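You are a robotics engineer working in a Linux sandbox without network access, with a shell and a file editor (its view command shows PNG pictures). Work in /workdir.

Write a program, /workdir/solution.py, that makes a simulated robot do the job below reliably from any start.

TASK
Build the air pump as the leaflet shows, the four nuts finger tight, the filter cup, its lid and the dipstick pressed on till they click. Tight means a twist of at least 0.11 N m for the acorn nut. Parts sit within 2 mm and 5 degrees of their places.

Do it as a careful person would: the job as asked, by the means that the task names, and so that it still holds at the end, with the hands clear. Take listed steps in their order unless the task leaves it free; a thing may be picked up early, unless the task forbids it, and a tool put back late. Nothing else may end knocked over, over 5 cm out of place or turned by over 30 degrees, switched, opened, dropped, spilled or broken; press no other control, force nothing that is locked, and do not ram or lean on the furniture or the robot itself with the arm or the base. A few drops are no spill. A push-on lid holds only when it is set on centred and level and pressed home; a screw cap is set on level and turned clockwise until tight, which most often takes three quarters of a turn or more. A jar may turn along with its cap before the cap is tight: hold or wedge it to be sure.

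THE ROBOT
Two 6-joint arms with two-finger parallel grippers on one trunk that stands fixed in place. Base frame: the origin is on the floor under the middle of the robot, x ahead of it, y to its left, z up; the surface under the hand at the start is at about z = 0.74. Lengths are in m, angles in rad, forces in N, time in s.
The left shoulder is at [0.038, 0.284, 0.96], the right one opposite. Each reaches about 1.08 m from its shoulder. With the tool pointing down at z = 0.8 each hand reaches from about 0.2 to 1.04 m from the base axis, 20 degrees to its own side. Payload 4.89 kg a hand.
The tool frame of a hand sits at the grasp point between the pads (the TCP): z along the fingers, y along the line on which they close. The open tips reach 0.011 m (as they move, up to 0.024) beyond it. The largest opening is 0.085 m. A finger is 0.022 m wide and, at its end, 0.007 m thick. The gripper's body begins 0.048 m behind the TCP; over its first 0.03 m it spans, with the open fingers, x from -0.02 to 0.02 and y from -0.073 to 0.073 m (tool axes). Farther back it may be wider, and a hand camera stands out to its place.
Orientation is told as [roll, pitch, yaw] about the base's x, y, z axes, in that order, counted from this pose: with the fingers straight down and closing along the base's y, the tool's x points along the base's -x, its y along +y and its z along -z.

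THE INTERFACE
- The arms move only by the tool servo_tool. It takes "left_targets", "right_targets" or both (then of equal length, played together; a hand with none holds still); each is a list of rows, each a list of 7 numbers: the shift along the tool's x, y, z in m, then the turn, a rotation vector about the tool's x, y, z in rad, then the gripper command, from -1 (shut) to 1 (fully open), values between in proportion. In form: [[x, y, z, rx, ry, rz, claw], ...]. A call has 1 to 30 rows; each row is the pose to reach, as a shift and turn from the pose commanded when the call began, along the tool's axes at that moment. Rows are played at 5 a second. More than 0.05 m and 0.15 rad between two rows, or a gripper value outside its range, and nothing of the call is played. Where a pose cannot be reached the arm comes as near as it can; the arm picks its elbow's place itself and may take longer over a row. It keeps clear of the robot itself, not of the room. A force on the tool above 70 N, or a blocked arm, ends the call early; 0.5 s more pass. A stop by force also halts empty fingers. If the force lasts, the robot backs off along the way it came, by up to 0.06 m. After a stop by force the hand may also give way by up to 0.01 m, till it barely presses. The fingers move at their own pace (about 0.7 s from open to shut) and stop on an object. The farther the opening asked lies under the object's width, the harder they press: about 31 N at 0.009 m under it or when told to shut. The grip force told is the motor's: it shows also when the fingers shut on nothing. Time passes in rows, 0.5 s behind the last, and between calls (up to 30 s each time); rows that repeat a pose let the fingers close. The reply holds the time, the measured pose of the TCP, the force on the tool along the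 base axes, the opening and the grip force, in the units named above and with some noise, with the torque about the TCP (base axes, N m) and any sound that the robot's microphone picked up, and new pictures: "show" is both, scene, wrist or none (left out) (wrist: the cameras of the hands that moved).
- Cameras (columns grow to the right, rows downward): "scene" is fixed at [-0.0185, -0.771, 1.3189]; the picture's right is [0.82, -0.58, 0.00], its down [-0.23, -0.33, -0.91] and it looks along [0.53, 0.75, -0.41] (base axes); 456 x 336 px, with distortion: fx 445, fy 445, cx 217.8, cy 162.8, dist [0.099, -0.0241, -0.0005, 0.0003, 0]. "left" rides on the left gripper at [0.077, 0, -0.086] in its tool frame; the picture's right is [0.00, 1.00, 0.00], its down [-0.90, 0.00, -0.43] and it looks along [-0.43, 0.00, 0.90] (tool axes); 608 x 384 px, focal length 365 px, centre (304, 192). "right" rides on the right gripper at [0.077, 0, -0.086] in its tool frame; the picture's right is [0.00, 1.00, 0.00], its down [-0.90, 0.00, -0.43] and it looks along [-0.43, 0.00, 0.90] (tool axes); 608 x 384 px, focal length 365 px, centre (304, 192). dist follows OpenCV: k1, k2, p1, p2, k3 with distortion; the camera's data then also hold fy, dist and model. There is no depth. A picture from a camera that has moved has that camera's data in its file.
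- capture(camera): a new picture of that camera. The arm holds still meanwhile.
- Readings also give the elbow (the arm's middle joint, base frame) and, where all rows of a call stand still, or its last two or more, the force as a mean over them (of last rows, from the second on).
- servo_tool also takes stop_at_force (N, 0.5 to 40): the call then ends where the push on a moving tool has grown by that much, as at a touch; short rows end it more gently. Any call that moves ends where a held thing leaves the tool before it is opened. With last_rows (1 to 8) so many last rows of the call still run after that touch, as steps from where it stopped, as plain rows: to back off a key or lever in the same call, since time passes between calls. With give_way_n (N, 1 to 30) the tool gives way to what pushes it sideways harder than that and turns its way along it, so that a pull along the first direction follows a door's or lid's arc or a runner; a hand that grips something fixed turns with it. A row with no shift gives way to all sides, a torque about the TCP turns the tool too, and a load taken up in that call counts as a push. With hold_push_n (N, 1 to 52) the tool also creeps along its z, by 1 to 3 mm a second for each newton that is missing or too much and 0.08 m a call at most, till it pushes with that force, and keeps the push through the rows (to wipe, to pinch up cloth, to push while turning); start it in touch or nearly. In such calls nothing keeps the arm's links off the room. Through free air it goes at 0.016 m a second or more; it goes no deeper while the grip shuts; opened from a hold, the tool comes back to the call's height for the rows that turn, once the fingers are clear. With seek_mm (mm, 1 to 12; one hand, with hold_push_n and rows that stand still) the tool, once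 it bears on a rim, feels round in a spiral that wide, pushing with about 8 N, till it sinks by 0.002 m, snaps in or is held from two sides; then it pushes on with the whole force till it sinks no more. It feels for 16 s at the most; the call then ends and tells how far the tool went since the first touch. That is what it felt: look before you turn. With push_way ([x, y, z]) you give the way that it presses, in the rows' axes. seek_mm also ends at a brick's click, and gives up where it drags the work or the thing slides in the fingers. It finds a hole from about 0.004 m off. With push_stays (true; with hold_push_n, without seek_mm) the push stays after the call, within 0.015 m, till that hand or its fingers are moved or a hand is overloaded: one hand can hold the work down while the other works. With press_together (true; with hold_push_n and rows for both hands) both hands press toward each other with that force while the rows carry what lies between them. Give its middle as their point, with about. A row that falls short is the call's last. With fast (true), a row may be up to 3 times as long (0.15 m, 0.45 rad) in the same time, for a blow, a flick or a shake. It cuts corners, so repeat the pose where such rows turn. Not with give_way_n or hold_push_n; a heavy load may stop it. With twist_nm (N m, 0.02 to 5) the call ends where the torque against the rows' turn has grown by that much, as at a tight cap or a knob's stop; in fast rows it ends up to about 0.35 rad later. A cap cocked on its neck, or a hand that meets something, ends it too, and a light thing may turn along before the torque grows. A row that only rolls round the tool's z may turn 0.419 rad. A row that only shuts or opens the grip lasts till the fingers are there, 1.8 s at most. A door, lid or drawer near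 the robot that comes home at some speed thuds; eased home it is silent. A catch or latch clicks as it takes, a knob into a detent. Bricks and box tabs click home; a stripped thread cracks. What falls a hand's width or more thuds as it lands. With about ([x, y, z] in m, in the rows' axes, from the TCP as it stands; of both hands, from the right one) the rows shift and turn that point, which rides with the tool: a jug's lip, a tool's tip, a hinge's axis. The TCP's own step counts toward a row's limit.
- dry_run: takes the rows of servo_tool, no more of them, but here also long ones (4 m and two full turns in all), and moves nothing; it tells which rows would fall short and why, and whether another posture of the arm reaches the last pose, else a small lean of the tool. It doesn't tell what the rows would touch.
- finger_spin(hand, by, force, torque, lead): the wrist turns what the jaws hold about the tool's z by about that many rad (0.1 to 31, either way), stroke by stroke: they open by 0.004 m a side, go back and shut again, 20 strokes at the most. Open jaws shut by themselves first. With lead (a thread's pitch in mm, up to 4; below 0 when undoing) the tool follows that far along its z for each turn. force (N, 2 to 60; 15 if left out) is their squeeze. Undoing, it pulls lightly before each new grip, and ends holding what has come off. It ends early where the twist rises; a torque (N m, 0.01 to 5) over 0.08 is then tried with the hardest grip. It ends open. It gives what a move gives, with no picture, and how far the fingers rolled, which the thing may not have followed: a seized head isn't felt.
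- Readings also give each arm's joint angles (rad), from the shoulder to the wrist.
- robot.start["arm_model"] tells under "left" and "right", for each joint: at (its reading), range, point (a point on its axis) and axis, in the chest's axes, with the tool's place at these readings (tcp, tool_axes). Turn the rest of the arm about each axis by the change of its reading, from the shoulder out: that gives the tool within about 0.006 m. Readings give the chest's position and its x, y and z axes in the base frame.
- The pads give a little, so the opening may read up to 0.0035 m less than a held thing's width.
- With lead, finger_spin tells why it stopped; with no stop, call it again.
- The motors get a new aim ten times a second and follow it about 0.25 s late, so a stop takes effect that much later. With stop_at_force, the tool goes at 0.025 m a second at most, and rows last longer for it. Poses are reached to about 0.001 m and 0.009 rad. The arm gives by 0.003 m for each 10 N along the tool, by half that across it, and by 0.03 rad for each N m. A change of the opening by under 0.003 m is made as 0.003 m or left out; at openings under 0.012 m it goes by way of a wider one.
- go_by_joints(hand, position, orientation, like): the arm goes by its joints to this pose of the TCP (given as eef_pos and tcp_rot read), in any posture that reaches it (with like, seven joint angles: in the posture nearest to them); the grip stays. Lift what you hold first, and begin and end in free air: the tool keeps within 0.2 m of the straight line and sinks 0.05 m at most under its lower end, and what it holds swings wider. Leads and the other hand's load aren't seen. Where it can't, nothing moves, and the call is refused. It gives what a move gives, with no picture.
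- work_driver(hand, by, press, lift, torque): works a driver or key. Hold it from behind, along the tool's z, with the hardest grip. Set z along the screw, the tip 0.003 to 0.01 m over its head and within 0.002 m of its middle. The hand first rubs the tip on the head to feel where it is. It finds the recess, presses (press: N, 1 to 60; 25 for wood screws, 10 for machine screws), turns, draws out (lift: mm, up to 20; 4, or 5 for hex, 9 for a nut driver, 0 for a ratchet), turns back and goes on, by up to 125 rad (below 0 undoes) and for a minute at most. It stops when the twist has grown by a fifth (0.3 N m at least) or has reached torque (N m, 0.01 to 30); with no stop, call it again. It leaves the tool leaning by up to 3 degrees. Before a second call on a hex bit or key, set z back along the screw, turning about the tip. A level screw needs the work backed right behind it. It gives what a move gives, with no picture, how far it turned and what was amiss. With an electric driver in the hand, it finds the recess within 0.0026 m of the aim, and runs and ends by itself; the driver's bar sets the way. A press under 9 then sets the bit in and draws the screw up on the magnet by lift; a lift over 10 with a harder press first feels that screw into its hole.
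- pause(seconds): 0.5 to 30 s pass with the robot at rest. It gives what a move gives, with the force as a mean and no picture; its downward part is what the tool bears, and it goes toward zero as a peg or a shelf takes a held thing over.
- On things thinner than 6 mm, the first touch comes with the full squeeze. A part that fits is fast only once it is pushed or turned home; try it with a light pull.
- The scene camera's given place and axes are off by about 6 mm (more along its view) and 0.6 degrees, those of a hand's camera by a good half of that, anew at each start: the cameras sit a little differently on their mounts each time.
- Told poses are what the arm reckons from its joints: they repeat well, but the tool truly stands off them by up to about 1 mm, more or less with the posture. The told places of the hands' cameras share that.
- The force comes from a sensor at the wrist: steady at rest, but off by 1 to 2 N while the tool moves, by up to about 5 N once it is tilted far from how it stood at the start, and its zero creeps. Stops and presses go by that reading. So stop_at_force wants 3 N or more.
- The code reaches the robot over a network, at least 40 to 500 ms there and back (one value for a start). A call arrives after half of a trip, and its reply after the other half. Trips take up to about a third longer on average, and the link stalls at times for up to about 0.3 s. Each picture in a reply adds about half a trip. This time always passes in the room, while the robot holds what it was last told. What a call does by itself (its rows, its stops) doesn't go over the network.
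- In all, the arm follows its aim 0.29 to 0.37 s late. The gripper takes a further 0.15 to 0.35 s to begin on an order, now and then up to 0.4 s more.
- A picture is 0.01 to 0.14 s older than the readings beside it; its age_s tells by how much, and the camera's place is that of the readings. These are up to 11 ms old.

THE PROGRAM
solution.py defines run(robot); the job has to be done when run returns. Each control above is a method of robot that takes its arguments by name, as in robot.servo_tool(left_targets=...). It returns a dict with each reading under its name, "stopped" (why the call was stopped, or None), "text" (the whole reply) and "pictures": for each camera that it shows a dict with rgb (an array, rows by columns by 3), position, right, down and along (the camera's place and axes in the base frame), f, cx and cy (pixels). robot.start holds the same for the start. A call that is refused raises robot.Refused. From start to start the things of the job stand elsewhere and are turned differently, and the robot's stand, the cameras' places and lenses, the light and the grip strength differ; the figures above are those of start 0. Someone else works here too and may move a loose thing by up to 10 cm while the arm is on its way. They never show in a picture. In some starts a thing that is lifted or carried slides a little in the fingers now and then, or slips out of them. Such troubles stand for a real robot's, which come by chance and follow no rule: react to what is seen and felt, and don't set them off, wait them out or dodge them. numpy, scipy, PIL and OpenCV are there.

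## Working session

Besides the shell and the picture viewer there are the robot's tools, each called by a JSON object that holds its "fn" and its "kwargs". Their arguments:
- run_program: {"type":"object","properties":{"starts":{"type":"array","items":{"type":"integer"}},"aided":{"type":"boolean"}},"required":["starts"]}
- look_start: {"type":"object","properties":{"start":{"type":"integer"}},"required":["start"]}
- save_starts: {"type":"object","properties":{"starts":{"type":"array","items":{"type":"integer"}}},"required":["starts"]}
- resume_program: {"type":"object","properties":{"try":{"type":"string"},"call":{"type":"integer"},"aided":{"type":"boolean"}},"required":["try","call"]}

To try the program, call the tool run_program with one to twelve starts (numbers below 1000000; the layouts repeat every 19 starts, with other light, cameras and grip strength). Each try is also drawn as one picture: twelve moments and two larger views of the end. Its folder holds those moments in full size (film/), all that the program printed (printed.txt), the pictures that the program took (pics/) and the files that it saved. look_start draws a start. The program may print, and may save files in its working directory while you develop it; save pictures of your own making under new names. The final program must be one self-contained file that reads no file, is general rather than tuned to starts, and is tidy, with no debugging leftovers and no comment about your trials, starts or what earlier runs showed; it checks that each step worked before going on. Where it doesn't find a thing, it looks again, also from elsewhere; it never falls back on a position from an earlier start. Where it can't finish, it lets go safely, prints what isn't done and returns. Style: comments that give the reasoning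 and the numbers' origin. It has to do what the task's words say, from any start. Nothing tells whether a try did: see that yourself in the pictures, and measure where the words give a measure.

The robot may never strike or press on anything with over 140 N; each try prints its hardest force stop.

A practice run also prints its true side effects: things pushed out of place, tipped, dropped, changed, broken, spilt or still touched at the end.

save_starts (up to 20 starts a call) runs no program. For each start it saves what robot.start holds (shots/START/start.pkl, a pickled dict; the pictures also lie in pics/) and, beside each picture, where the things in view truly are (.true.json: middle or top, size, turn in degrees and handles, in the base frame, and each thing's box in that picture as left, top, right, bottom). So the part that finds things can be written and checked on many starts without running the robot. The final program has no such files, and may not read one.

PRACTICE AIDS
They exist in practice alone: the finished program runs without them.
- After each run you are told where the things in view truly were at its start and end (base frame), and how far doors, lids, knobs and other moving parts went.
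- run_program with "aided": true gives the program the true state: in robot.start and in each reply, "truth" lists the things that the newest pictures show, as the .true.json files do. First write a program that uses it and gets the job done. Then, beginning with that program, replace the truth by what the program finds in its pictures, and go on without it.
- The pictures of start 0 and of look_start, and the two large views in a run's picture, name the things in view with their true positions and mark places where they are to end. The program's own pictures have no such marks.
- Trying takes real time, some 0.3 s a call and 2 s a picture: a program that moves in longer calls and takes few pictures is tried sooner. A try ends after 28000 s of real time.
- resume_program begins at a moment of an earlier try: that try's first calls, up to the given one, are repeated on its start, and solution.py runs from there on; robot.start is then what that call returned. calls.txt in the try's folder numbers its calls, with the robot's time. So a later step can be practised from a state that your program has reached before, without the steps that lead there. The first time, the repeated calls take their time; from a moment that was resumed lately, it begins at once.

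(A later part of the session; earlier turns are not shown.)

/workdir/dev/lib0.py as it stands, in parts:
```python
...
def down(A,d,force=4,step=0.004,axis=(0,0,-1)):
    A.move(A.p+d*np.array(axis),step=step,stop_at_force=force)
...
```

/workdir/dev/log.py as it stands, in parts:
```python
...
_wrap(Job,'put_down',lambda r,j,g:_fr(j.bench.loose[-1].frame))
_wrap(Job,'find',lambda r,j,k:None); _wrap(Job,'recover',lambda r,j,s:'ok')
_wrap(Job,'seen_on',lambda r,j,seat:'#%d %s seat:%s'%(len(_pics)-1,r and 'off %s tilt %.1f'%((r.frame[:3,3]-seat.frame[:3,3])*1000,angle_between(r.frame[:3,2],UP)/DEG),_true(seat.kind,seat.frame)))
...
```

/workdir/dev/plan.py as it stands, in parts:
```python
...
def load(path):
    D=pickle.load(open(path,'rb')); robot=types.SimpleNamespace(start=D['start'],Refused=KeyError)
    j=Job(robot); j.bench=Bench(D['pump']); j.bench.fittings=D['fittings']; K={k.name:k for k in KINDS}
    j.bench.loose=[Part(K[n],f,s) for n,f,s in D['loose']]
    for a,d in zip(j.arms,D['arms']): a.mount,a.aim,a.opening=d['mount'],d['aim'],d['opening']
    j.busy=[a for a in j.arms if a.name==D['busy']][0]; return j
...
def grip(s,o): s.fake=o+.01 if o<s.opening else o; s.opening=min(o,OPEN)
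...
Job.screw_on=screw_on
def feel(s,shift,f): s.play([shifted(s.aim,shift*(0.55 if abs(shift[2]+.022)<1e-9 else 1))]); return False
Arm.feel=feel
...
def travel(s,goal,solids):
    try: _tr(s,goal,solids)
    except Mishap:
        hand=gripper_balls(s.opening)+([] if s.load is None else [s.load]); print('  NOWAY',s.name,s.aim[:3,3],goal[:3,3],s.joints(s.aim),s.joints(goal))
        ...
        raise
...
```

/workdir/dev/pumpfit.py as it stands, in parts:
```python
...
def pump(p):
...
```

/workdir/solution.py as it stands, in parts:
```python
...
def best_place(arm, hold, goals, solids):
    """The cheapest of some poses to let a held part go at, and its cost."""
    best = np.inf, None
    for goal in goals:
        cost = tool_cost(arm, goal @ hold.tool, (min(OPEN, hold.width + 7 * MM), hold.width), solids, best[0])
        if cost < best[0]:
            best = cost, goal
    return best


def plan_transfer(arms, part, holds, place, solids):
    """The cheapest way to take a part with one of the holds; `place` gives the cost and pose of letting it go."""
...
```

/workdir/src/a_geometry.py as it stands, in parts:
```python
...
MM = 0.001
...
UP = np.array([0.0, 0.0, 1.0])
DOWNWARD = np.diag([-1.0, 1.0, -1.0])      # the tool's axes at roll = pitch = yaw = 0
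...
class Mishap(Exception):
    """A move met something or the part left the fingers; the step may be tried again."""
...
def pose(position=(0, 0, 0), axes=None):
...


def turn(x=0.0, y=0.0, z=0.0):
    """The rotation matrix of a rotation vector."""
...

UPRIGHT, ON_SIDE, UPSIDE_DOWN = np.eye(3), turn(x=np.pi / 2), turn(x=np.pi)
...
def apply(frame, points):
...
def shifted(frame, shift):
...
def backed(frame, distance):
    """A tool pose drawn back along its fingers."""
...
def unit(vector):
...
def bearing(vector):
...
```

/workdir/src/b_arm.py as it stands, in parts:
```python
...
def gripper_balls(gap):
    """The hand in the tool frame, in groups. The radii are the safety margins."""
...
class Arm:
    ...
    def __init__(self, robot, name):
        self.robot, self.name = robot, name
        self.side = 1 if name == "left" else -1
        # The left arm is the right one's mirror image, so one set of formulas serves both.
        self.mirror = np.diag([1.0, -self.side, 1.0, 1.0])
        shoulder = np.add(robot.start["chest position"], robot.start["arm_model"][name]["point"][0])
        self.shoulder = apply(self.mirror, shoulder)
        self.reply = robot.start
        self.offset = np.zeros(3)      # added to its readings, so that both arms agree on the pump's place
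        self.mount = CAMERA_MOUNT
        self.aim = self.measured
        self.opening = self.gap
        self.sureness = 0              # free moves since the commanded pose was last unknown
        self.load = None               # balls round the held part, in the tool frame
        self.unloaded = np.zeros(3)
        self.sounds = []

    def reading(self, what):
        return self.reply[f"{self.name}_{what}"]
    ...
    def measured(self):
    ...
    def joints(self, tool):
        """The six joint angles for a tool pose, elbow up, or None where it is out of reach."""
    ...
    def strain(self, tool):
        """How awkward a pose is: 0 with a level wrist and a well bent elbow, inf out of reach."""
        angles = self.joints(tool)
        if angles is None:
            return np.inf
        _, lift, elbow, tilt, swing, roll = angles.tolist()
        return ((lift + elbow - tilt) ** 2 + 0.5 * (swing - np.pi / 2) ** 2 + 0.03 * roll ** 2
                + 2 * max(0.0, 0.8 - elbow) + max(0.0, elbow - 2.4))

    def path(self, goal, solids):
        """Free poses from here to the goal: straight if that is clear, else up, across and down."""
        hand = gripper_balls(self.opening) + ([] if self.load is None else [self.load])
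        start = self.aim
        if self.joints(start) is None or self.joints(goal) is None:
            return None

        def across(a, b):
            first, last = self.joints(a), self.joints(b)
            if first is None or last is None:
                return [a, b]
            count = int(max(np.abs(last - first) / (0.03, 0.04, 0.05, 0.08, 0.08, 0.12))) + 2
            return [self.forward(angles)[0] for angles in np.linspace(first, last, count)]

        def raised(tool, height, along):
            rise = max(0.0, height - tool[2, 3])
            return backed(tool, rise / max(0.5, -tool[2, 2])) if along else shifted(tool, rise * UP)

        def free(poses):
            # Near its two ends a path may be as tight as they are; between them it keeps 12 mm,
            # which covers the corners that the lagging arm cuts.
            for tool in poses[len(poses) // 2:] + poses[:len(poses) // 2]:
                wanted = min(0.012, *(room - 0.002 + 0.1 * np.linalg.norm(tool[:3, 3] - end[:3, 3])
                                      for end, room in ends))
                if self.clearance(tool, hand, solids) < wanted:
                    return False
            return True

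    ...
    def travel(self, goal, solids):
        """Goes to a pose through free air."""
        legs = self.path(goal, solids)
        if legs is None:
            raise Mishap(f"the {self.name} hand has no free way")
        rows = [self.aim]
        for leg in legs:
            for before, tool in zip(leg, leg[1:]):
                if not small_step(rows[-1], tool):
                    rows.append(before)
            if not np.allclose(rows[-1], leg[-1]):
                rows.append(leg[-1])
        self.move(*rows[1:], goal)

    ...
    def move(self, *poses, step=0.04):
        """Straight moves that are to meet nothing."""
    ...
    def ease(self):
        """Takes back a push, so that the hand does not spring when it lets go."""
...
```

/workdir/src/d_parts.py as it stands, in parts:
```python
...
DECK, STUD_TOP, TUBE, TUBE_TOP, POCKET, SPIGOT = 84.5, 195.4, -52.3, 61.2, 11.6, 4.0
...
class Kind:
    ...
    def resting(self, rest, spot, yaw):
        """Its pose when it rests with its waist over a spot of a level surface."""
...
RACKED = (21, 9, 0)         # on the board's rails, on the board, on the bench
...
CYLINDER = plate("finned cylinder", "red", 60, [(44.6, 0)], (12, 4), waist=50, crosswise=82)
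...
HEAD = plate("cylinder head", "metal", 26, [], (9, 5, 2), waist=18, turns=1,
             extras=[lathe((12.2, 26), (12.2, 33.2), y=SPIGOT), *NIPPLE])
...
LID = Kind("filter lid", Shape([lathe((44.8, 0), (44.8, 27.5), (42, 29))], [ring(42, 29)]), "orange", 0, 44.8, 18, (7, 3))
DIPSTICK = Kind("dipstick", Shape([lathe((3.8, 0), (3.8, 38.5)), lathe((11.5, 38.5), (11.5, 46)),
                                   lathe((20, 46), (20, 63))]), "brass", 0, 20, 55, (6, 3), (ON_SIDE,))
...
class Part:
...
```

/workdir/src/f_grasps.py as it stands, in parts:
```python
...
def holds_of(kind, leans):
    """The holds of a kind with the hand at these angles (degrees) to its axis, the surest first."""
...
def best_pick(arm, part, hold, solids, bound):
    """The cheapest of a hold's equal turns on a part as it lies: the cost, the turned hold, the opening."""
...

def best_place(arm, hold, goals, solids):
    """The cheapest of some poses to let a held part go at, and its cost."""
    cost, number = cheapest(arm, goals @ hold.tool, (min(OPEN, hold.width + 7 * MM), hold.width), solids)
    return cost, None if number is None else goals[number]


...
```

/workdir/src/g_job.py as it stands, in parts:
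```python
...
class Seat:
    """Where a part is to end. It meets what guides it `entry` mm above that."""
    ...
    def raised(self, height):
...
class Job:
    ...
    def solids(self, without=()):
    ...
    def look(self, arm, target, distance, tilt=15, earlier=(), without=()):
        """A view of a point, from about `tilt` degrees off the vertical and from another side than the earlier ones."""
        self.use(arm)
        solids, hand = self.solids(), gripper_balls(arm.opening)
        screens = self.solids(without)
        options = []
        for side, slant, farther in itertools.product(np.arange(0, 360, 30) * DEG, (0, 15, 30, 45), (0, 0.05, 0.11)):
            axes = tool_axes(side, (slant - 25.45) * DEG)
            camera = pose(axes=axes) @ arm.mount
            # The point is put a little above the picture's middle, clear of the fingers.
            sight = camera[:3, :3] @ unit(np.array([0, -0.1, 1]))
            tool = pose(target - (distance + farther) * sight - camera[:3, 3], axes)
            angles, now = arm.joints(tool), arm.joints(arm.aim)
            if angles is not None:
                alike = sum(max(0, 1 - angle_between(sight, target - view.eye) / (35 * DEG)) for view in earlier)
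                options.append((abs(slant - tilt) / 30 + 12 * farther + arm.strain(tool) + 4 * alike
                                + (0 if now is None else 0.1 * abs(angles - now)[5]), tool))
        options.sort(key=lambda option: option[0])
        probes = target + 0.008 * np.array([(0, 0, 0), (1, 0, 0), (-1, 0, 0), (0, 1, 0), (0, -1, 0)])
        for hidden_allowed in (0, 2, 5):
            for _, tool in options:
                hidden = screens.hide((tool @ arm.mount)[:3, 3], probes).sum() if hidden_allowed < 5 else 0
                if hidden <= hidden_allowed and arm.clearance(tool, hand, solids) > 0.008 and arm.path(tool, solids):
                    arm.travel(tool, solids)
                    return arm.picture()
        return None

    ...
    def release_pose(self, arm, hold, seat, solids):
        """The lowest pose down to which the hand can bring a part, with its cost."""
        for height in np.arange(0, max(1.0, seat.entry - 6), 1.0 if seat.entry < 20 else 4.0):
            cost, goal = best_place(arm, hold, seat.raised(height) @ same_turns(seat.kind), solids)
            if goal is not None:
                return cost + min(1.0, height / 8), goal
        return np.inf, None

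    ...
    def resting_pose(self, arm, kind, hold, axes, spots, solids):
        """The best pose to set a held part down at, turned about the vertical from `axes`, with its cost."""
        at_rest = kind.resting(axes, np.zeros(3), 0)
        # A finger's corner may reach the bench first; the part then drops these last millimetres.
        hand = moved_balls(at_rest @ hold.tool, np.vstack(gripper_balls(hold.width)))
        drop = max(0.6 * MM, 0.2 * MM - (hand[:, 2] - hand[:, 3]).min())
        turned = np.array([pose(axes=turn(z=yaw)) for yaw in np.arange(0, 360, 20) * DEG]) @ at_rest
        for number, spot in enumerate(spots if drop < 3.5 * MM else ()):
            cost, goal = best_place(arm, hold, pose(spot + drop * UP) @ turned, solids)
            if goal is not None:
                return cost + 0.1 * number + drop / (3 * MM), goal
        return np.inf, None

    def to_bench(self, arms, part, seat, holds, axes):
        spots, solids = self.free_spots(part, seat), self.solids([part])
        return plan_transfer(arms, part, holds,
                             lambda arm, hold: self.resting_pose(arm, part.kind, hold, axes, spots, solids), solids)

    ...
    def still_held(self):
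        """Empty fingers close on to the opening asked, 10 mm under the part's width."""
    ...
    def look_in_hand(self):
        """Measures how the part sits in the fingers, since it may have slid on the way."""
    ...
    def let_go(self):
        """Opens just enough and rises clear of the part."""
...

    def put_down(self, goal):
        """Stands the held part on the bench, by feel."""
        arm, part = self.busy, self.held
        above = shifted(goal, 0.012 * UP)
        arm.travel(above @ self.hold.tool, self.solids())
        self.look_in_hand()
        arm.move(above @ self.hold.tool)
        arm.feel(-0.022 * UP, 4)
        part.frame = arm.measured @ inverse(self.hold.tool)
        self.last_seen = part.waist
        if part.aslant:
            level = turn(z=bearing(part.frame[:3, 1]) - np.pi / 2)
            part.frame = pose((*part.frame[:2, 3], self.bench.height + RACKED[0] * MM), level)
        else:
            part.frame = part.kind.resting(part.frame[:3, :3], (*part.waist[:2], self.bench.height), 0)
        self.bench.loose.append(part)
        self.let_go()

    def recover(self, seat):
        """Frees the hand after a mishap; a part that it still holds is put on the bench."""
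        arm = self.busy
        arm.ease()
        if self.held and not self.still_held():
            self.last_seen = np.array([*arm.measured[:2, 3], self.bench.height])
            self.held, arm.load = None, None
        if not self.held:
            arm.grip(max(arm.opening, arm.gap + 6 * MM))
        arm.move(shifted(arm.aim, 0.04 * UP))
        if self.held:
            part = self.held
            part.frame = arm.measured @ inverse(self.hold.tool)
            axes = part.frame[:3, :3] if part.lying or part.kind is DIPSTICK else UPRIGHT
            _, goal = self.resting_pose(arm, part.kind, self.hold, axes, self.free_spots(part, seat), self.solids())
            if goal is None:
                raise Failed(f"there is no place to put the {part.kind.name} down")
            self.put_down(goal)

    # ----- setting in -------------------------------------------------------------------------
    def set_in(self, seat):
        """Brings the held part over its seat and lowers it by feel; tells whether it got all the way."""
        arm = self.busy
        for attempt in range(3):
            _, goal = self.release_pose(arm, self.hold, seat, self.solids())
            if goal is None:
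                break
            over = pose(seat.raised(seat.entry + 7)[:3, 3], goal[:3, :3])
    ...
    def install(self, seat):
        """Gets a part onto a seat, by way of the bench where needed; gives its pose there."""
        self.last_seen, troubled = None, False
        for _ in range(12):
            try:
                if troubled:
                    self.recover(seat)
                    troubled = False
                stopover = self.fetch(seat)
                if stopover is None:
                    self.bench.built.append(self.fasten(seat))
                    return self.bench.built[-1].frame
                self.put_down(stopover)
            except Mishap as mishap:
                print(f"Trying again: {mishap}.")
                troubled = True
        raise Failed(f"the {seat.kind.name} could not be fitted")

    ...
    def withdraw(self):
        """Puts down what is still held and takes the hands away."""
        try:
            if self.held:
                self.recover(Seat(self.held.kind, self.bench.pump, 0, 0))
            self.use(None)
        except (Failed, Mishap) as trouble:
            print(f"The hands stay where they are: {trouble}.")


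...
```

```bash
cd /workdir && python3 - <<'E'
p='/workdir/src/b_arm.py'; s=open(p).read()
old=s[s.index("        def raised(tool, height, along):"):s.index("        def free(poses):")]
new='''        def raised(tool, height, along):
            rise = max(0.0, height - tool[2, 3])
            tool = backed(tool, rise / max(0.5, -tool[2, 2])) if along else shifted(tool, rise * UP)
            # The arm's reach is round, so higher up the hand may have to come in, or go out.
            out = unit((tool[:3, 3] - apply(self.mirror, self.shoulder)) * (1, 1, 0))
            options = (shifted(tool, side * way * out) for way in np.arange(0, 0.2, 0.02) for side in (-1, 1))
            return next((option for option in options if self.joints(option) is not None), tool)

'''
s=s.replace(old,new)
open(p,'w').write(s)

p='/workdir/src/g_job.py'; s=open(p).read()
s=s.replace("for height in np.arange(0, max(1.0, seat.entry - 6), 1.0 if seat.entry < 20 else 4.0):","for height in (height for height in (*range(8), *range(8, 80, 4)) if height < max(1, seat.entry - 6)):")
s=s.replace("return cost + 0.1 * number + drop / (3 * MM), goal","return cost + 0.1 * number + drop / (3 * MM), shifted(goal, -drop * UP)")
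old=s[s.index("    def put_down(self"):s.index("    # ----- setting in")]
new='''    def put_down(self, goal):
        """Sets the held part down by feel, where it is to rest at this pose."""
        arm, part = self.busy, self.held
        above = shifted(goal, 0.014 * UP)
        arm.travel(above @ self.hold.tool, self.solids())
        self.look_in_hand()
        arm.move(above @ self.hold.tool)
        arm.feel(-0.02 * UP, 4)
        part.frame = goal
        if part.aslant:     # it tips level onto its rails
            part.frame = pose((*goal[:2, 3], self.bench.height + RACKED[0] * MM), turn(z=bearing(goal[:3, 1]) - np.pi / 2))
        self.last_seen = part.waist
        self.bench.loose.append(part)
        self.let_go()

    def recover(self):
        """Frees the hand after a mishap; a part that it still holds is put back where it lay."""
        arm = self.busy
        arm.ease()
        if self.held and not self.still_held():
            self.last_seen = np.array([*arm.measured[:2, 3], self.bench.height])
            self.held, arm.load = None, None
        if not self.held:
            arm.grip(max(arm.opening, arm.gap + 6 * MM))
        arm.move(shifted(arm.aim, 0.04 * UP))
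        if self.held:
            self.put_down(self.held.frame)

'''
s=s.replace(old,new)
s=s.replace("self.recover(seat)","self.recover()").replace("self.recover(Seat(self.held.kind, self.bench.pump, 0, 0))","self.recover()")
open(p,'w').write(s)
p='/workdir/dev/log.py'; s=open(p).read().replace("lambda r,j,s:'ok'","lambda r,j:'ok'"); open(p,'w').write(s)
E
cd dev; sed -i 's/0.55 if abs(shift\[2\]+.022)<1e-9/0.55 if abs(shift[2]+.02)<1e-9/' plan.py;  timeout 550 python3 plan.py -v 015_start2
```

```text
015_start2 [0.49 0.03]
  base gasket     seat  right  cost 2.2 open 70 pick [ 46. 206.  21.] side -89 lean  1 place +20 side -90 lean  0 0.3s
  finned cylinder seat  right  cost 0.6 open 70 pick [ -99. -136.   50.] side -89 lean  0 place +0 side -90 lean  0 0.0s
  copper gasket   seat  right  cost 1.2 open 70 pick [-40. 315.  21.] side -86 lean  1 place +5 side -90 lean  0 0.1s
  valve plate     seat  right  cost 0.8 open 70 pick [-51. 204.  24.] side -85 lean  0 place +3 side -90 lean  0 0.3s
  intake valve    seat  right  cost 1.6 open 29 pick [ 67. -86.   9.] side -90 lean  9 place +0 side -90 lean  9 1.5s
  outlet valve    seat  right  cost 2.6 open 29 pick [-81.  22.   9.] side 150 lean  9 place +0 side  90 lean  9 1.9s
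  head gasket     seat  right  cost 1.4 open 70 pick [ 39. 314.  22.] side -90 lean  1 place +5 side -90 lean  0 0.2s
  cylinder head   seat  right  cost 0.1 open 70 pick [-173.  336.   17.] side -23 lean  0 place +0 side  90 lean  0 0.0s
  washer          seat  right  cost 0.7 open 29 pick [  45. -295.   21.] side-105 lean  0 place +3 side-150 lean  0 0.5s
  washer          seat  right  cost 0.7 open 29 pick [  45. -145.   21.] side-150 lean  0 place +3 side-150 lean  0 1.0s
  washer          seat  right  cost 0.7 open 29 pick [  45. -195.   21.] side-165 lean  0 place +3 side-150 lean  0 0.8s
  washer          seat  right  cost 0.7 open 29 pick [  45. -245.   21.] side-165 lean  0 place +3 side-150 lean  0 0.7s
  acorn nut       bench right  cost 7.1 open 28 pick [-134.    2.    7.] side -77 lean 36 place [-140.  -15.    0.] side 110 lean 54 0.6s
  acorn nut       seat  right  cost 0.1 open 26 pick [-140.  -15.    9.] side-160 lean  0 place +0 side-120 lean  0 0.0s
  acorn nut       bench right  cost 8.2 open 28 pick [  25. -412.    7.] side 152 lean 36 place [ -50. -300.    0.] side -30 lean 54 0.7s
  NOWAY right [ 0.51 -0.38  0.79] [ 0.42 -0.26  0.77] [-0.08  0.55  2.58  3.71  1.81  0.34] [ 0.49  0.87  2.56  4.06  2.33 -2.38]
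    [np.float64(23.0), np.float64(21.8), np.float64(30.0), np.float64(23.6)] 30.0 up [np.float64(21.8), np.float64(25.7), np.float64(30.0), np.float64(30.0), np.float64(30.0), np.float64(30.0), np.float64(30.0), np.float64(30.0)] back [np.float64(27.0), np.float64(30.0), np.float64(30.0), np.float64(30.0), np.float64(30.0), np.float64(30.0), np.float64(30.0)]
    [np.float64(9.9), np.float64(12.8), np.float64(25.5), np.float64(13.0)] 24.894544677702605 up [np.float64(9.9), np.float64(19.9), np.float64(29.3), np.float64(29.5), np.float64(29.5), np.float64(29.5), np.float64(29.5), np.float64(29.5)] back [np.float64(13.9), np.float64(15.8), np.float64(21.9), np.float64(20.5), np.float64(7.1), np.float64(-17.4), np.float64(-46.4)]
Trying again: the right hand has no free way.
  acorn nut       bench right  cost 7.0 open 28 pick [-163.   71.    8.] side-121 lean 36 place [-155.   60.    0.] side  90 lean 54 0.8s
  acorn nut       seat  right  cost 0.1 open 26 pick [-155.   60.    9.] side-120 lean  0 place +0 side-120 lean  0 0.0s
  acorn nut       bench right  cost 8.2 open 28 pick [  25. -412.    7.] side 152 lean 36 place [ -50. -300.    0.] side -30 lean 54 0.7s
  NOWAY right [ 0.51 -0.38  0.79] [ 0.42 -0.26  0.77] [-0.08  0.55  2.58  3.71  1.81  0.34] [ 0.49  0.87  2.56  4.06  2.33 -2.38]
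    [np.float64(23.0), np.float64(21.8), np.float64(30.0), np.float64(23.6)] 30.0 up [np.float64(21.8), np.float64(25.7), np.float64(30.0), np.float64(30.0), np.float64(30.0), np.float64(30.0), np.float64(30.0), np.float64(30.0)] back [np.float64(27.0), np.float64(30.0), np.float64(30.0), np.float64(30.0), np.float64(30.0), np.float64(30.0), np.float64(30.0)]
    [np.float64(9.9), np.float64(12.8), np.float64(25.5), np.float64(13.0)] 24.894544677702605 up [np.float64(9.9), np.float64(19.9), np.float64(29.3), np.float64(29.5), np.float64(29.5), np.float64(29.5), np.float64(29.5), np.float64(29.5)] back [np.float64(13.9), np.float64(15.8), np.float64(21.9), np.float64(20.5), np.float64(7.1), np.float64(-17.4), np.float64(-46.4)]
Trying again: the right hand has no free way.
  acorn nut       bench right  cost 8.2 open 28 pick [  25. -412.    7.] side 152 lean 36 place [ -50. -300.    0.] side -30 lean 54 0.6s
  NOWAY right [ 0.51 -0.38  0.79] [ 0.42 -0.26  0.77] [-0.08  0.55  2.58  3.71  1.81  0.34] [ 0.49  0.87  2.56  4.06  2.33 -2.38]
    [np.float64(23.0), np.float64(21.8), np.float64(30.0), np.float64(23.6)] 30.0 up [np.float64(21.8), np.float64(25.7), np.float64(30.0), np.float64(30.0), np.float64(30.0), np.float64(30.0), np.float64(30.0), np.float64(30.0)] back [np.float64(27.0), np.float64(30.0), np.float64(30.0), np.float64(30.0), np.float64(30.0), np.float64(30.0), np.float64(30.0)]
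    [np.float64(9.9), np.float64(12.8), np.float64(25.5), np.float64(13.0)] 24.894544677702605 up [np.float64(9.9), np.float64(19.9), np.float64(29.3), np.float64(29.5), np.float64(29.5), np.float64(29.5), np.float64(29.5), np.float64(29.5)] back [np.float64(13.9), np.float64(15.8), np.float64(21.9), np.float64(20.5), np.float64(7.1), np.float64(-17.4), np.float64(-46.4)]
Trying again: the right hand has no free way.
  acorn nut       bench right  cost 8.2 open 28 pick [  25. -412.    7.] side 152 lean 36 place [ -50. -300.    0.] side -30 lean 54 0.5s
  NOWAY right [ 0.51 -0.38  0.79] [ 0.42 -0.26  0.77] [-0.08  0.55  2.58  3.71  1.81  0.34] [ 0.49  0.87  2.56  4.06  2.33 -2.38]
    [np.float64(23.0), np.float64(21.8), np.float64(30.0), np.float64(23.6)] 30.0 up [np.float64(21.8), np.float64(25.7), np.float64(30.0), np.float64(30.0), np.float64(30.0), np.float64(30.0), np.float64(30.0), np.float64(30.0)] back [np.float64(27.0), np.float64(30.0), np.float64(30.0), np.float64(30.0), np.float64(30.0), np.float64(30.0), np.float64(30.0)]
    [np.float64(9.9), np.float64(12.8), np.float64(25.5), np.float64(13.0)] 24.894544677702605 up [np.float64(9.9), np.float64(19.9), np.float64(29.3), np.float64(29.5), np.float64(29.5), np.float64(29.5), np.float64(29.5), np.float64(29.5)] back [np.float64(13.9), np.float64(15.8), np.float64(21.9), np.float64(20.5), np.float64(7.1), np.float64(-17.4), np.float64(-46.4)]
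Trying again: the right hand has no free way.
  acorn nut       bench right  cost 8.2 open 28 pick [  25. -412.    7.] side 152 lean 36 place [ -50. -300.    0.] side -30 lean 54 0.6s
  NOWAY right [ 0.51 -0.38  0.79] [ 0.42 -0.26  0.77] [-0.08  0.55  2.58  3.71  1.81  0.34] [ 0.49  0.87  2.56  4.06  2.33 -2.38]
    [np.float64(23.0), np.float64(21.8), np.float64(30.0), np.float64(23.6)] 30.0 up [np.float64(21.8), np.float64(25.7), np.float64(30.0), np.float64(30.0), np.float64(30.0), np.float64(30.0), np.float64(30.0), np.float64(30.0)] back [np.float64(27.0), np.float64(30.0), np.float64(30.0), np.float64(30.0), np.float64(30.0), np.float64(30.0), np.float64(30.0)]
    [np.float64(9.9), np.float64(12.8), np.float64(25.5), np.float64(13.0)] 24.894544677702605 up [np.float64(9.9), np.float64(19.9), np.float64(29.3), np.float64(29.5), np.float64(29.5), np.float64(29.5), np.float64(29.5), np.float64(29.5)] back [np.float64(13.9), np.float64(15.8), np.float64(21.9), np.float64(20.5), np.float64(7.1), np.float64(-17.4), np.float64(-46.4)]
Trying again: the right hand has no free way.
  acorn nut       bench right  cost 8.2 open 28 pick [  25. -412.    7.] side 152 lean 36 place [ -50. -300.    0.] side -30 lean 54 0.7s
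  NOWAY right [ 0.51 -0.38  0.79] [ 0.42 -0.26  0.77] [-0.08  0.55  2.58  3.71  1.81  0.34] [ 0.49  0.87  2.56  4.06  2.33 -2.38]
    [np.float64(23.0), np.float64(21.8), np.float64(30.0), np.float64(23.6)] 30.0 up [np.float64(21.8), np.float64(25.7), np.float64(30.0), np.float64(30.0), np.float64(30.0), np.float64(30.0), np.float64(30.0), np.float64(30.0)] back [np.float64(27.0), np.float64(30.0), np.float64(30.0), np.float64(30.0), np.float64(30.0), np.float64(30.0), np.float64(30.0)]
    [np.float64(9.9), np.float64(12.8), np.float64(25.5), np.float64(13.0)] 24.894544677702605 up [np.float64(9.9), np.float64(19.9), np.float64(29.3), np.float64(29.5), np.float64(29.5), np.float64(29.5), np.float64(29.5), np.float64(29.5)] back [np.float64(13.9), np.float64(15.8), np.float64(21.9), np.float64(20.5), np.float64(7.1), np.float64(-17.4), np.float64(-46.4)]
Trying again: the right hand has no free way.
  acorn nut       bench right  cost 8.2 open 28 pick [  25. -412.    7.] side 152 lean 36 place [ -50. -300.    0.] side -30 lean 54 0.6s
  NOWAY right [ 0.51 -0.38  0.79] [ 0.42 -0.26  0.77] [-0.08  0.55  2.58  3.71  1.81  0.34] [ 0.49  0.87  2.56  4.06  2.33 -2.38]
    [np.float64(23.0), np.float64(21.8), np.float64(30.0), np.float64(23.6)] 30.0 up [np.float64(21.8), np.float64(25.7), np.float64(30.0), np.float64(30.0), np.float64(30.0), np.float64(30.0), np.float64(30.0), np.float64(30.0)] back [np.float64(27.0), np.float64(30.0), np.float64(30.0), np.float64(30.0), np.float64(30.0), np.float64(30.0), np.float64(30.0)]
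    [np.float64(9.9), np.float64(12.8), np.float64(25.5), np.float64(13.0)] 24.894544677702605 up [np.float64(9.9), np.float64(19.9), np.float64(29.3), np.float64(29.5), np.float64(29.5), np.float64(29.5), np.float64(29.5), np.float64(29.5)] back [np.float64(13.9), np.float64(15.8), np.float64(21.9), np.float64(20.5), np.float64(7.1), np.float64(-17.4), np.float64(-46.4)]
Trying again: the right hand has no free way.
  acorn nut       bench right  cost 8.2 open 28 pick [  25. -412.    7.] side 152 lean 36 place [ -50. -300.    0.] side -30 lean 54 0.9s
  NOWAY right [ 0.51 -0.38  0.79] [ 0.42 -0.26  0.77] [-0.08  0.55  2.58  3.71  1.81  0.34] [ 0.49  0.87  2.56  4.06  2.33 -2.38]
    [np.float64(23.0), np.float64(21.8), np.float64(30.0), np.float64(23.6)] 30.0 up [np.float64(21.8), np.float64(25.7), np.float64(30.0), np.float64(30.0), np.float64(30.0), np.float64(30.0), np.float64(30.0), np.float64(30.0)] back [np.float64(27.0), np.float64(30.0), np.float64(30.0), np.float64(30.0), np.float64(30.0), np.float64(30.0), np.float64(30.0)]
    [np.float64(9.9), np.float64(12.8), np.float64(25.5), np.float64(13.0)] 24.894544677702605 up [np.float64(9.9), np.float64(19.9), np.float64(29.3), np.float64(29.5), np.float64(29.5), np.float64(29.5), np.float64(29.5), np.float64(29.5)] back [np.float64(13.9), np.float64(15.8), np.float64(21.9), np.float64(20.5), np.float64(7.1), np.float64(-17.4), np.float64(-46.4)]
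Trying again: the right hand has no free way.
  acorn nut       bench right  cost 8.2 open 28 pick [  25. -412.    7.] side 152 lean 36 place [ -50. -300.    0.] side -30 lean 54 0.7s
  NOWAY right [ 0.51 -0.38  0.79] [ 0.42 -0.26  0.77] [-0.08  0.55  2.58  3.71  1.81  0.34] [ 0.49  0.87  2.56  4.06  2.33 -2.38]
    [np.float64(23.0), np.float64(21.8), np.float64(30.0), np.float64(23.6)] 30.0 up [np.float64(21.8), np.float64(25.7), np.float64(30.0), np.float64(30.0), np.float64(30.0), np.float64(30.0), np.float64(30.0), np.float64(30.0)] back [np.float64(27.0), np.float64(30.0), np.float64(30.0), np.float64(30.0), np.float64(30.0), np.float64(30.0), np.float64(30.0)]
    [np.float64(9.9), np.float64(12.8), np.float64(25.5), np.float64(13.0)] 24.894544677702605 up [np.float64(9.9), np.float64(19.9), np.float64(29.3), np.float64(29.5), np.float64(29.5), np.float64(29.5), np.float64(29.5), np.float64(29.5)] back [np.float64(13.9), np.float64(15.8), np.float64(21.9), np.float64(20.5), np.float64(7.1), np.float64(-17.4), np.float64(-46.4)]
Trying again: the right hand has no free way.
  acorn nut       bench right  cost 8.2 open 28 pick [  25. -412.    7.] side 152 lean 36 place [ -50. -300.    0.] side -30 lean 54 0.7s
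  NOWAY right [ 0.51 -0.38  0.79] [ 0.42 -0.26  0.77] [-0.08  0.55  2.58  3.71  1.81  0.34] [ 0.49  0.87  2.56  4.06  2.33 -2.38]
    [np.float64(23.0), np.float64(21.8), np.float64(30.0), np.float64(23.6)] 30.0 up [np.float64(21.8), np.float64(25.7), np.float64(30.0), np.float64(30.0), np.float64(30.0), np.float64(30.0), np.float64(30.0), np.float64(30.0)] back [np.float64(27.0), np.float64(30.0), np.float64(30.0), np.float64(30.0), np.float64(30.0), np.float64(30.0), np.float64(30.0)]
    [np.float64(9.9), np.float64(12.8), np.float64(25.5), np.float64(13.0)] 24.894544677702605 up [np.float64(9.9), np.float64(19.9), np.float64(29.3), np.float64(29.5), np.float64(29.5), np.float64(29.5), np.float64(29.5), np.float64(29.5)] back [np.float64(13.9), np.float64(15.8), np.float64(21.9), np.float64(20.5), np.float64(7.1), np.float64(-17.4), np.float64(-46.4)]
Trying again: the right hand has no free way.
  acorn nut       bench right  cost 8.2 open 28 pick [  25. -412.    7.] side 152 lean 36 place [ -50. -300.    0.] side -30 lean 54 0.6s
  NOWAY right [ 0.51 -0.38  0.79] [ 0.42 -0.26  0.77] [-0.08  0.55  2.58  3.71  1.81  0.34] [ 0.49  0.87  2.56  4.06  2.33 -2.38]
    [np.float64(23.0), np.float64(21.8), np.float64(30.0), np.float64(23.6)] 30.0 up [np.float64(21.8), np.float64(25.7), np.float64(30.0), np.float64(30.0), np.float64(30.0), np.float64(30.0), np.float64(30.0), np.float64(30.0)] back [np.float64(27.0), np.float64(30.0), np.float64(30.0), np.float64(30.0), np.float64(30.0), np.float64(30.0), np.float64(30.0)]
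    [np.float64(9.9), np.float64(12.8), np.float64(25.5), np.float64(13.0)] 24.894544677702605 up [np.float64(9.9), np.float64(19.9), np.float64(29.3), np.float64(29.5), np.float64(29.5), np.float64(29.5), np.float64(29.5), np.float64(29.5)] back [np.float64(13.9), np.float64(15.8), np.float64(21.9), np.float64(20.5), np.float64(7.1), np.float64(-17.4), np.float64(-46.4)]
Trying again: the right hand has no free way.
  acorn nut       bench right  cost 8.2 open 28 pick [  25. -412.    7.] side 152 lean 36 place [ -50. -300.    0.] side -30 lean 54 0.7s
  NOWAY right [ 0.51 -0.38  0.79] [ 0.42 -0.26  0.77] [-0.08  0.55  2.58  3.71  1.81  0.34] [ 0.49  0.87  2.56  4.06  2.33 -2.38]
    [np.float64(23.0), np.float64(21.8), np.float64(30.0), np.float64(23.6)] 30.0 up [np.float64(21.8), np.float64(25.7), np.float64(30.0), np.float64(30.0), np.float64(30.0), np.float64(30.0), np.float64(30.0), np.float64(30.0)] back [np.float64(27.0), np.float64(30.0), np.float64(30.0), np.float64(30.0), np.float64(30.0), np.float64(30.0), np.float64(30.0)]
    [np.float64(9.9), np.float64(12.8), np.float64(25.5), np.float64(13.0)] 24.894544677702605 up [np.float64(9.9), np.float64(19.9), np.float64(29.3), np.float64(29.5), np.float64(29.5), np.float64(29.5), np.float64(29.5), np.float64(29.5)] back [np.float64(13.9), np.float64(15.8), np.float64(21.9), np.float64(20.5), np.float64(7.1), np.float64(-17.4), np.float64(-46.4)]
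Trying again: the right hand has no free way.
  acorn nut       bench right  cost 8.2 open 28 pick [  25. -412.    7.] side 152 lean 36 place [ -50. -300.    0.] side -30 lean 54 0.8s
  NOWAY right [ 0.51 -0.38  0.79] [ 0.42 -0.26  0.77] [-0.08  0.55  2.58  3.71  1.81  0.34] [ 0.49  0.87  2.56  4.06  2.33 -2.38]
    [np.float64(23.0), np.float64(21.8), np.float64(30.0), np.float64(23.6)] 30.0 up [np.float64(21.8), np.float64(25.7), np.float64(30.0), np.float64(30.0), np.float64(30.0), np.float64(30.0), np.float64(30.0), np.float64(30.0)] back [np.float64(27.0), np.float64(30.0), np.float64(30.0), np.float64(30.0), np.float64(30.0), np.float64(30.0), np.float64(30.0)]
    [np.float64(9.9), np.float64(12.8), np.float64(25.5), np.float64(13.0)] 24.894544677702605 up [np.float64(9.9), np.float64(19.9), np.float64(29.3), np.float64(29.5), np.float64(29.5), np.float64(29.5), np.float64(29.5), np.float64(29.5)] back [np.float64(13.9), np.float64(15.8), np.float64(21.9), np.float64(20.5), np.float64(7.1), np.float64(-17.4), np.float64(-46.4)]
Trying again: the right hand has no free way.
  FAILED the acorn nut could not be fitted
  cpu 62 sim 557
```

```bash
cd /workdir && python3 - <<'E'
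p='/workdir/src/b_arm.py'; s=open(p).read()
s=s.replace('''    def path(self, goal, solids):
        """Free poses from here to the goal: straight if that is clear, else up, across and down."""
        hand = gripper_balls(self.opening) + ([] if self.load is None else [self.load])
        start = self.aim
''','''    def path(self, start, goal, solids):
        """Legs of free poses from the start to the goal: straight if that is clear, else up, across and down."""
        hand = gripper_balls(self.opening) + ([] if self.load is None else [self.load])
''')
s=s.replace('''        legs = self.path(goal, solids)
        if legs is None:
            raise Mishap(f"the {self.name} hand has no free way")
''','''        self.bound_for = goal
        legs = self.path(self.aim, goal, solids)
        if legs is None:
            # Between two awkward postures the way leads by an easy one, high over the bench.
            easy = pose((0.55, 0.25 * self.side, 1.1), DOWNWARD)
            halves = self.path(self.aim, easy, solids), self.path(easy, goal, solids)
            if None in halves:
                raise Mishap(f"the {self.name} hand has no free way")
            legs = halves[0] + halves[1]
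''')
s=s.replace('''        _, lift, elbow, tilt, swing, roll = angles.tolist()
        return ((lift + elbow - tilt) ** 2 + 0.5 * (swing - np.pi / 2) ** 2 + 0.03 * roll ** 2
                + 2 * max(0.0, 0.8 - elbow) + max(0.0, elbow - 2.4))
''','''        _, lift, elbow, tilt, swing, roll = angles.tolist()
        tried = sum(math.dist(tool[:3, 3], other[:3, 3]) < 0.08 and np.linalg.norm(tool - other) < 0.6
                    for other in self.shunned)
        return ((lift + elbow - tilt) ** 2 + 0.5 * (swing - np.pi / 2) ** 2 + 0.03 * roll ** 2
                + 2 * max(0.0, 0.8 - elbow) + max(0.0, elbow - 2.4) + 4 * tried)
''').replace('''"""How awkward a pose is: 0 with a level wrist and a well bent elbow, inf out of reach."""''','''"""How awkward a pose is: 0 with a level wrist and a well bent elbow, more where it went wrong before."""''')
s=s.replace('''        self.unloaded = np.zeros(3)
''','''        self.unloaded = np.zeros(3)
        self.bound_for = self.aim      # the goal of its last travel
        self.shunned = []              # goals that led to a mishap
''',1)
open(p,'w').write(s)
p='/workdir/src/g_job.py'; s=open(p).read()
s=s.replace("arm.path(tool, solids)","arm.path(arm.aim, tool, solids)")
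old=s[s.index("        for number, spot in enumerate(spots if drop"):s.index("    def to_bench(self")]
new='''        best = np.inf, None
        for number, spot in enumerate(spots if drop < 3.5 * MM else ()):
            extra = 0.1 * number + drop / (3 * MM)
            cost, goal = best_place(arm, hold, pose(spot + drop * UP) @ turned, solids, best[0] - extra)
            if goal is not None:
                best = cost + extra, shifted(goal, -drop * UP)
        return best

'''
s=s.replace(old,new)
s=s.replace('''        self.last_seen, troubled = None, False
''','''        self.last_seen, troubled = None, False
        for arm in self.arms:
            arm.shunned.clear()
''').replace('''                troubled = True
''','''                self.busy.shunned.append(self.busy.bound_for)
                troubled = True
''')
open(p,'w').write(s)
p='/workdir/src/f_grasps.py'; s=open(p).read()
s=s.replace("def best_place(arm, hold, goals, solids):","def best_place(arm, hold, goals, solids, bound=np.inf):").replace("hold.width), solids)\n    return cost, None","hold.width), solids, bound)\n    return cost, None")
open(p,'w').write(s)
E
cd dev; timeout 550 python3 plan.py -v 015_start2 | tail -n +14 | head -30 | cut -c1-200
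```

```text
  acorn nut       bench right  cost 7.1 open 28 pick [-134.    2.    7.] side -77 lean 36 place [-140.  -15.    0.] side 110 lean 54 0.9s
  acorn nut       seat  right  cost 0.1 open 26 pick [-140.  -15.    9.] side-160 lean  0 place +0 side-120 lean  0 0.0s
  acorn nut       bench right  cost 7.9 open 28 pick [  25. -412.    7.] side 152 lean 36 place [-125. -150.    0.] side 110 lean 54 1.0s
  acorn nut       seat  right  cost 0.1 open 26 pick [-125. -150.    9.] side-160 lean  0 place +0 side-120 lean  0 0.0s
  acorn nut       bench right  cost 7.0 open 28 pick [-163.   71.    8.] side-121 lean 36 place [-140.    0.    0.] side 110 lean 54 0.9s
  acorn nut       seat  right  cost 0.1 open 26 pick [-140.    0.    9.] side-160 lean  0 place +0 side-120 lean  0 0.0s
  acorn nut       bench right rough cost 6.0 open 34 pick [-51.  83.   7.] side 105 lean 15 place [-147.   81.    7.] side-155 lean 15 1.0s
  acorn nut       bench right  cost 0.8 open 28 pick [-140.   75.    7.] side -39 lean  0 place [-133.   81.    7.] side-139 lean  0 0.5s
  acorn nut       bench right  cost 7.3 open 28 pick [-140.   75.    7.] side-139 lean 36 place [-185.   45.    0.] side 110 lean 54 0.4s
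  acorn nut       seat  right  cost 0.1 open 26 pick [-185.   45.    9.] side-160 lean  0 place +0 side-120 lean  0 0.0s
  filter cup      seat  right  cost 0.1 open 55 pick [  85. -440.    7.] side-120 lean  0 place +0 side -90 lean  0 0.0s
  filter element  seat  right  cost 0.0 open 42 pick [-100. -229.   17.] side-165 lean  0 place +0 side-105 lean  0 0.1s
  filter lid      seat  right  cost 0.1 open 57 pick [ -75. -402.   18.] side 165 lean  0 place +0 side-105 lean  0 0.1s
  dipstick        bench right  cost 0.2 open 32 pick [ -11. -146.    9.] side-148 lean  0 place [ -97. -179.   10.] side-148 lean  0 0.3s
  dipstick        bench right  cost 0.2 open 32 pick [ -50. -150.   10.] side-148 lean  0 place [ -97. -179.   10.] side-148 lean  0 0.3s
  dipstick        bench right  cost 0.2 open 32 pick [ -50. -150.   10.] side-148 lean  0 place [ -97. -179.   10.] side-148 lean  0 0.3s
  dipstick        bench right  cost 0.2 open 32 pick [ -50. -150.   10.] side-148 lean  0 place [ -97. -179.   10.] side-148 lean  0 0.3s
  dipstick        bench right  cost 0.2 open 32 pick [ -50. -150.   10.] side-148 lean  0 place [ -97. -179.   10.] side-148 lean  0 0.3s
  dipstick        bench right  cost 0.2 open 32 pick [ -50. -150.   10.] side-148 lean  0 place [ -97. -179.   10.] side-148 lean  0 0.3s
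  dipstick        bench right  cost 0.2 open 32 pick [ -50. -150.   10.] side-148 lean  0 place [ -97. -179.   10.] side-148 lean  0 0.3s
  dipstick        bench right  cost 0.2 open 32 pick [ -50. -150.   10.] side-148 lean  0 place [ -97. -179.   10.] side-148 lean  0 0.5s
  dipstick        bench right  cost 0.2 open 32 pick [ -50. -150.   10.] side-148 lean  0 place [ -97. -179.   10.] side-148 lean  0 0.7s
  dipstick        bench right  cost 0.2 open 32 pick [ -50. -150.   10.] side-148 lean  0 place [ -97. -179.   10.] side-148 lean  0 0.3s
  dipstick        bench right  cost 0.2 open 32 pick [ -50. -150.   10.] side-148 lean  0 place [ -97. -179.   10.] side-148 lean  0 0.4s
  dipstick        bench right  cost 0.2 open 32 pick [ -50. -150.   10.] side-148 lean  0 place [ -97. -179.   10.] side-148 lean  0 0.3s
  FAILED the dipstick could not be fitted
  cpu 58 sim 670
```

```bash
cd /workdir/dev && cat > t18.py <<'E'
from plan import *
j=load('/workdir/runs/015_start2/bench.pkl'); B=j.bench
part=[p for p in B.loose if p.kind is DIPSTICK][0]; B.loose=[part]; part.frame=DIPSTICK.resting(ON_SIDE,B.spot(-80,-180),-np.pi/2); print(part.frame[:3,2])
for k,z in ((CYLINDER,86),(HEAD,157.5),(LID,193.5)): B.built.append(Part(k,B.pump@pose((0,0,z*MM))))
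seat=Seat(DIPSTICK,B.pump@pose(np.array([TUBE,0,15.2])*MM),46,0,True,(27,-27,36,-36,45,-45)); S=j.solids([part])
for arm in j.arms:
  for lean in seat.leans:
    r=[(best_pick(arm,part,h,S,np.inf)[0],j.release_pose(arm,h,seat,S)[0]) for h in holds_of(DIPSTICK,[lean])]
    print(arm.name,lean,np.round(r,1).T.tolist())
E
python3 t18.py
```

```text
[-1. -0.  0.]
left 27 [[inf, inf, inf, inf, inf, inf, inf, inf, inf, inf], [2.4, 2.5, 2.4, 2.5, 2.5, 2.5, 2.5, 2.5, 2.6, 2.6]]
left -27 [[inf, inf, inf, inf, inf, inf, inf, inf, inf, inf], [0.8, 0.6, 1.1, 0.8, 0.8, 0.6, 1.6, 0.9, 1.7, 0.6]]
left 36 [[inf, inf, inf, inf, inf, inf, inf, inf, inf, inf], [2.0, 1.8, 1.9, 2.6, 1.5, 2.0, 1.9, 3.2, 1.4, 2.4]]
left -36 [[inf, inf, inf, inf, inf, 2.5, inf, 2.5, inf, 2.3], [1.3, 1.2, 1.6, 1.3, 1.2, 1.1, 2.1, 1.4, 1.4, 1.1]]
left 45 [[inf, inf, inf, inf, 1.9, inf, 2.0, inf, 1.5, inf], [2.4, 1.9, 2.0, 2.2, 1.8, 1.9, 2.1, 3.1, 1.8, 1.9]]
left -45 [[inf, inf, inf, inf, inf, 1.8, inf, 1.8, inf, 1.6], [2.2, 1.8, 2.1, 1.9, 1.8, 1.7, 2.9, 2.1, 1.8, 1.7]]
right 27 [[inf, inf, inf, inf, inf, inf, inf, inf, inf, inf], [2.4, 2.5, 2.4, 2.5, 2.5, 2.5, 2.5, 2.5, 2.6, 2.5]]
right -27 [[inf, inf, inf, inf, inf, inf, inf, inf, inf, inf], [0.8, 0.6, 1.1, 0.8, 0.8, 0.6, 1.6, 0.9, 1.7, 0.6]]
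right 36 [[inf, inf, inf, inf, inf, inf, inf, inf, inf, inf], [2.0, 1.8, 1.9, 2.6, 1.5, 2.0, 1.9, 3.2, 1.4, 2.4]]
right -36 [[inf, inf, inf, inf, inf, 2.8, inf, 2.7, inf, 2.5], [1.2, 1.2, 1.6, 1.3, 1.2, 1.0, 2.1, 1.4, 1.4, 1.1]]
right 45 [[inf, inf, inf, inf, 2.0, inf, 2.1, inf, 1.7, inf], [2.3, 1.9, 1.9, 2.2, 1.8, 1.8, 2.1, 3.0, 1.7, 1.8]]
right -45 [[inf, inf, inf, inf, inf, 2.0, inf, 2.1, inf, 1.8], [2.2, 1.8, 2.1, 1.8, 1.7, 1.7, 2.9, 2.0, 1.8, 1.7]]
```

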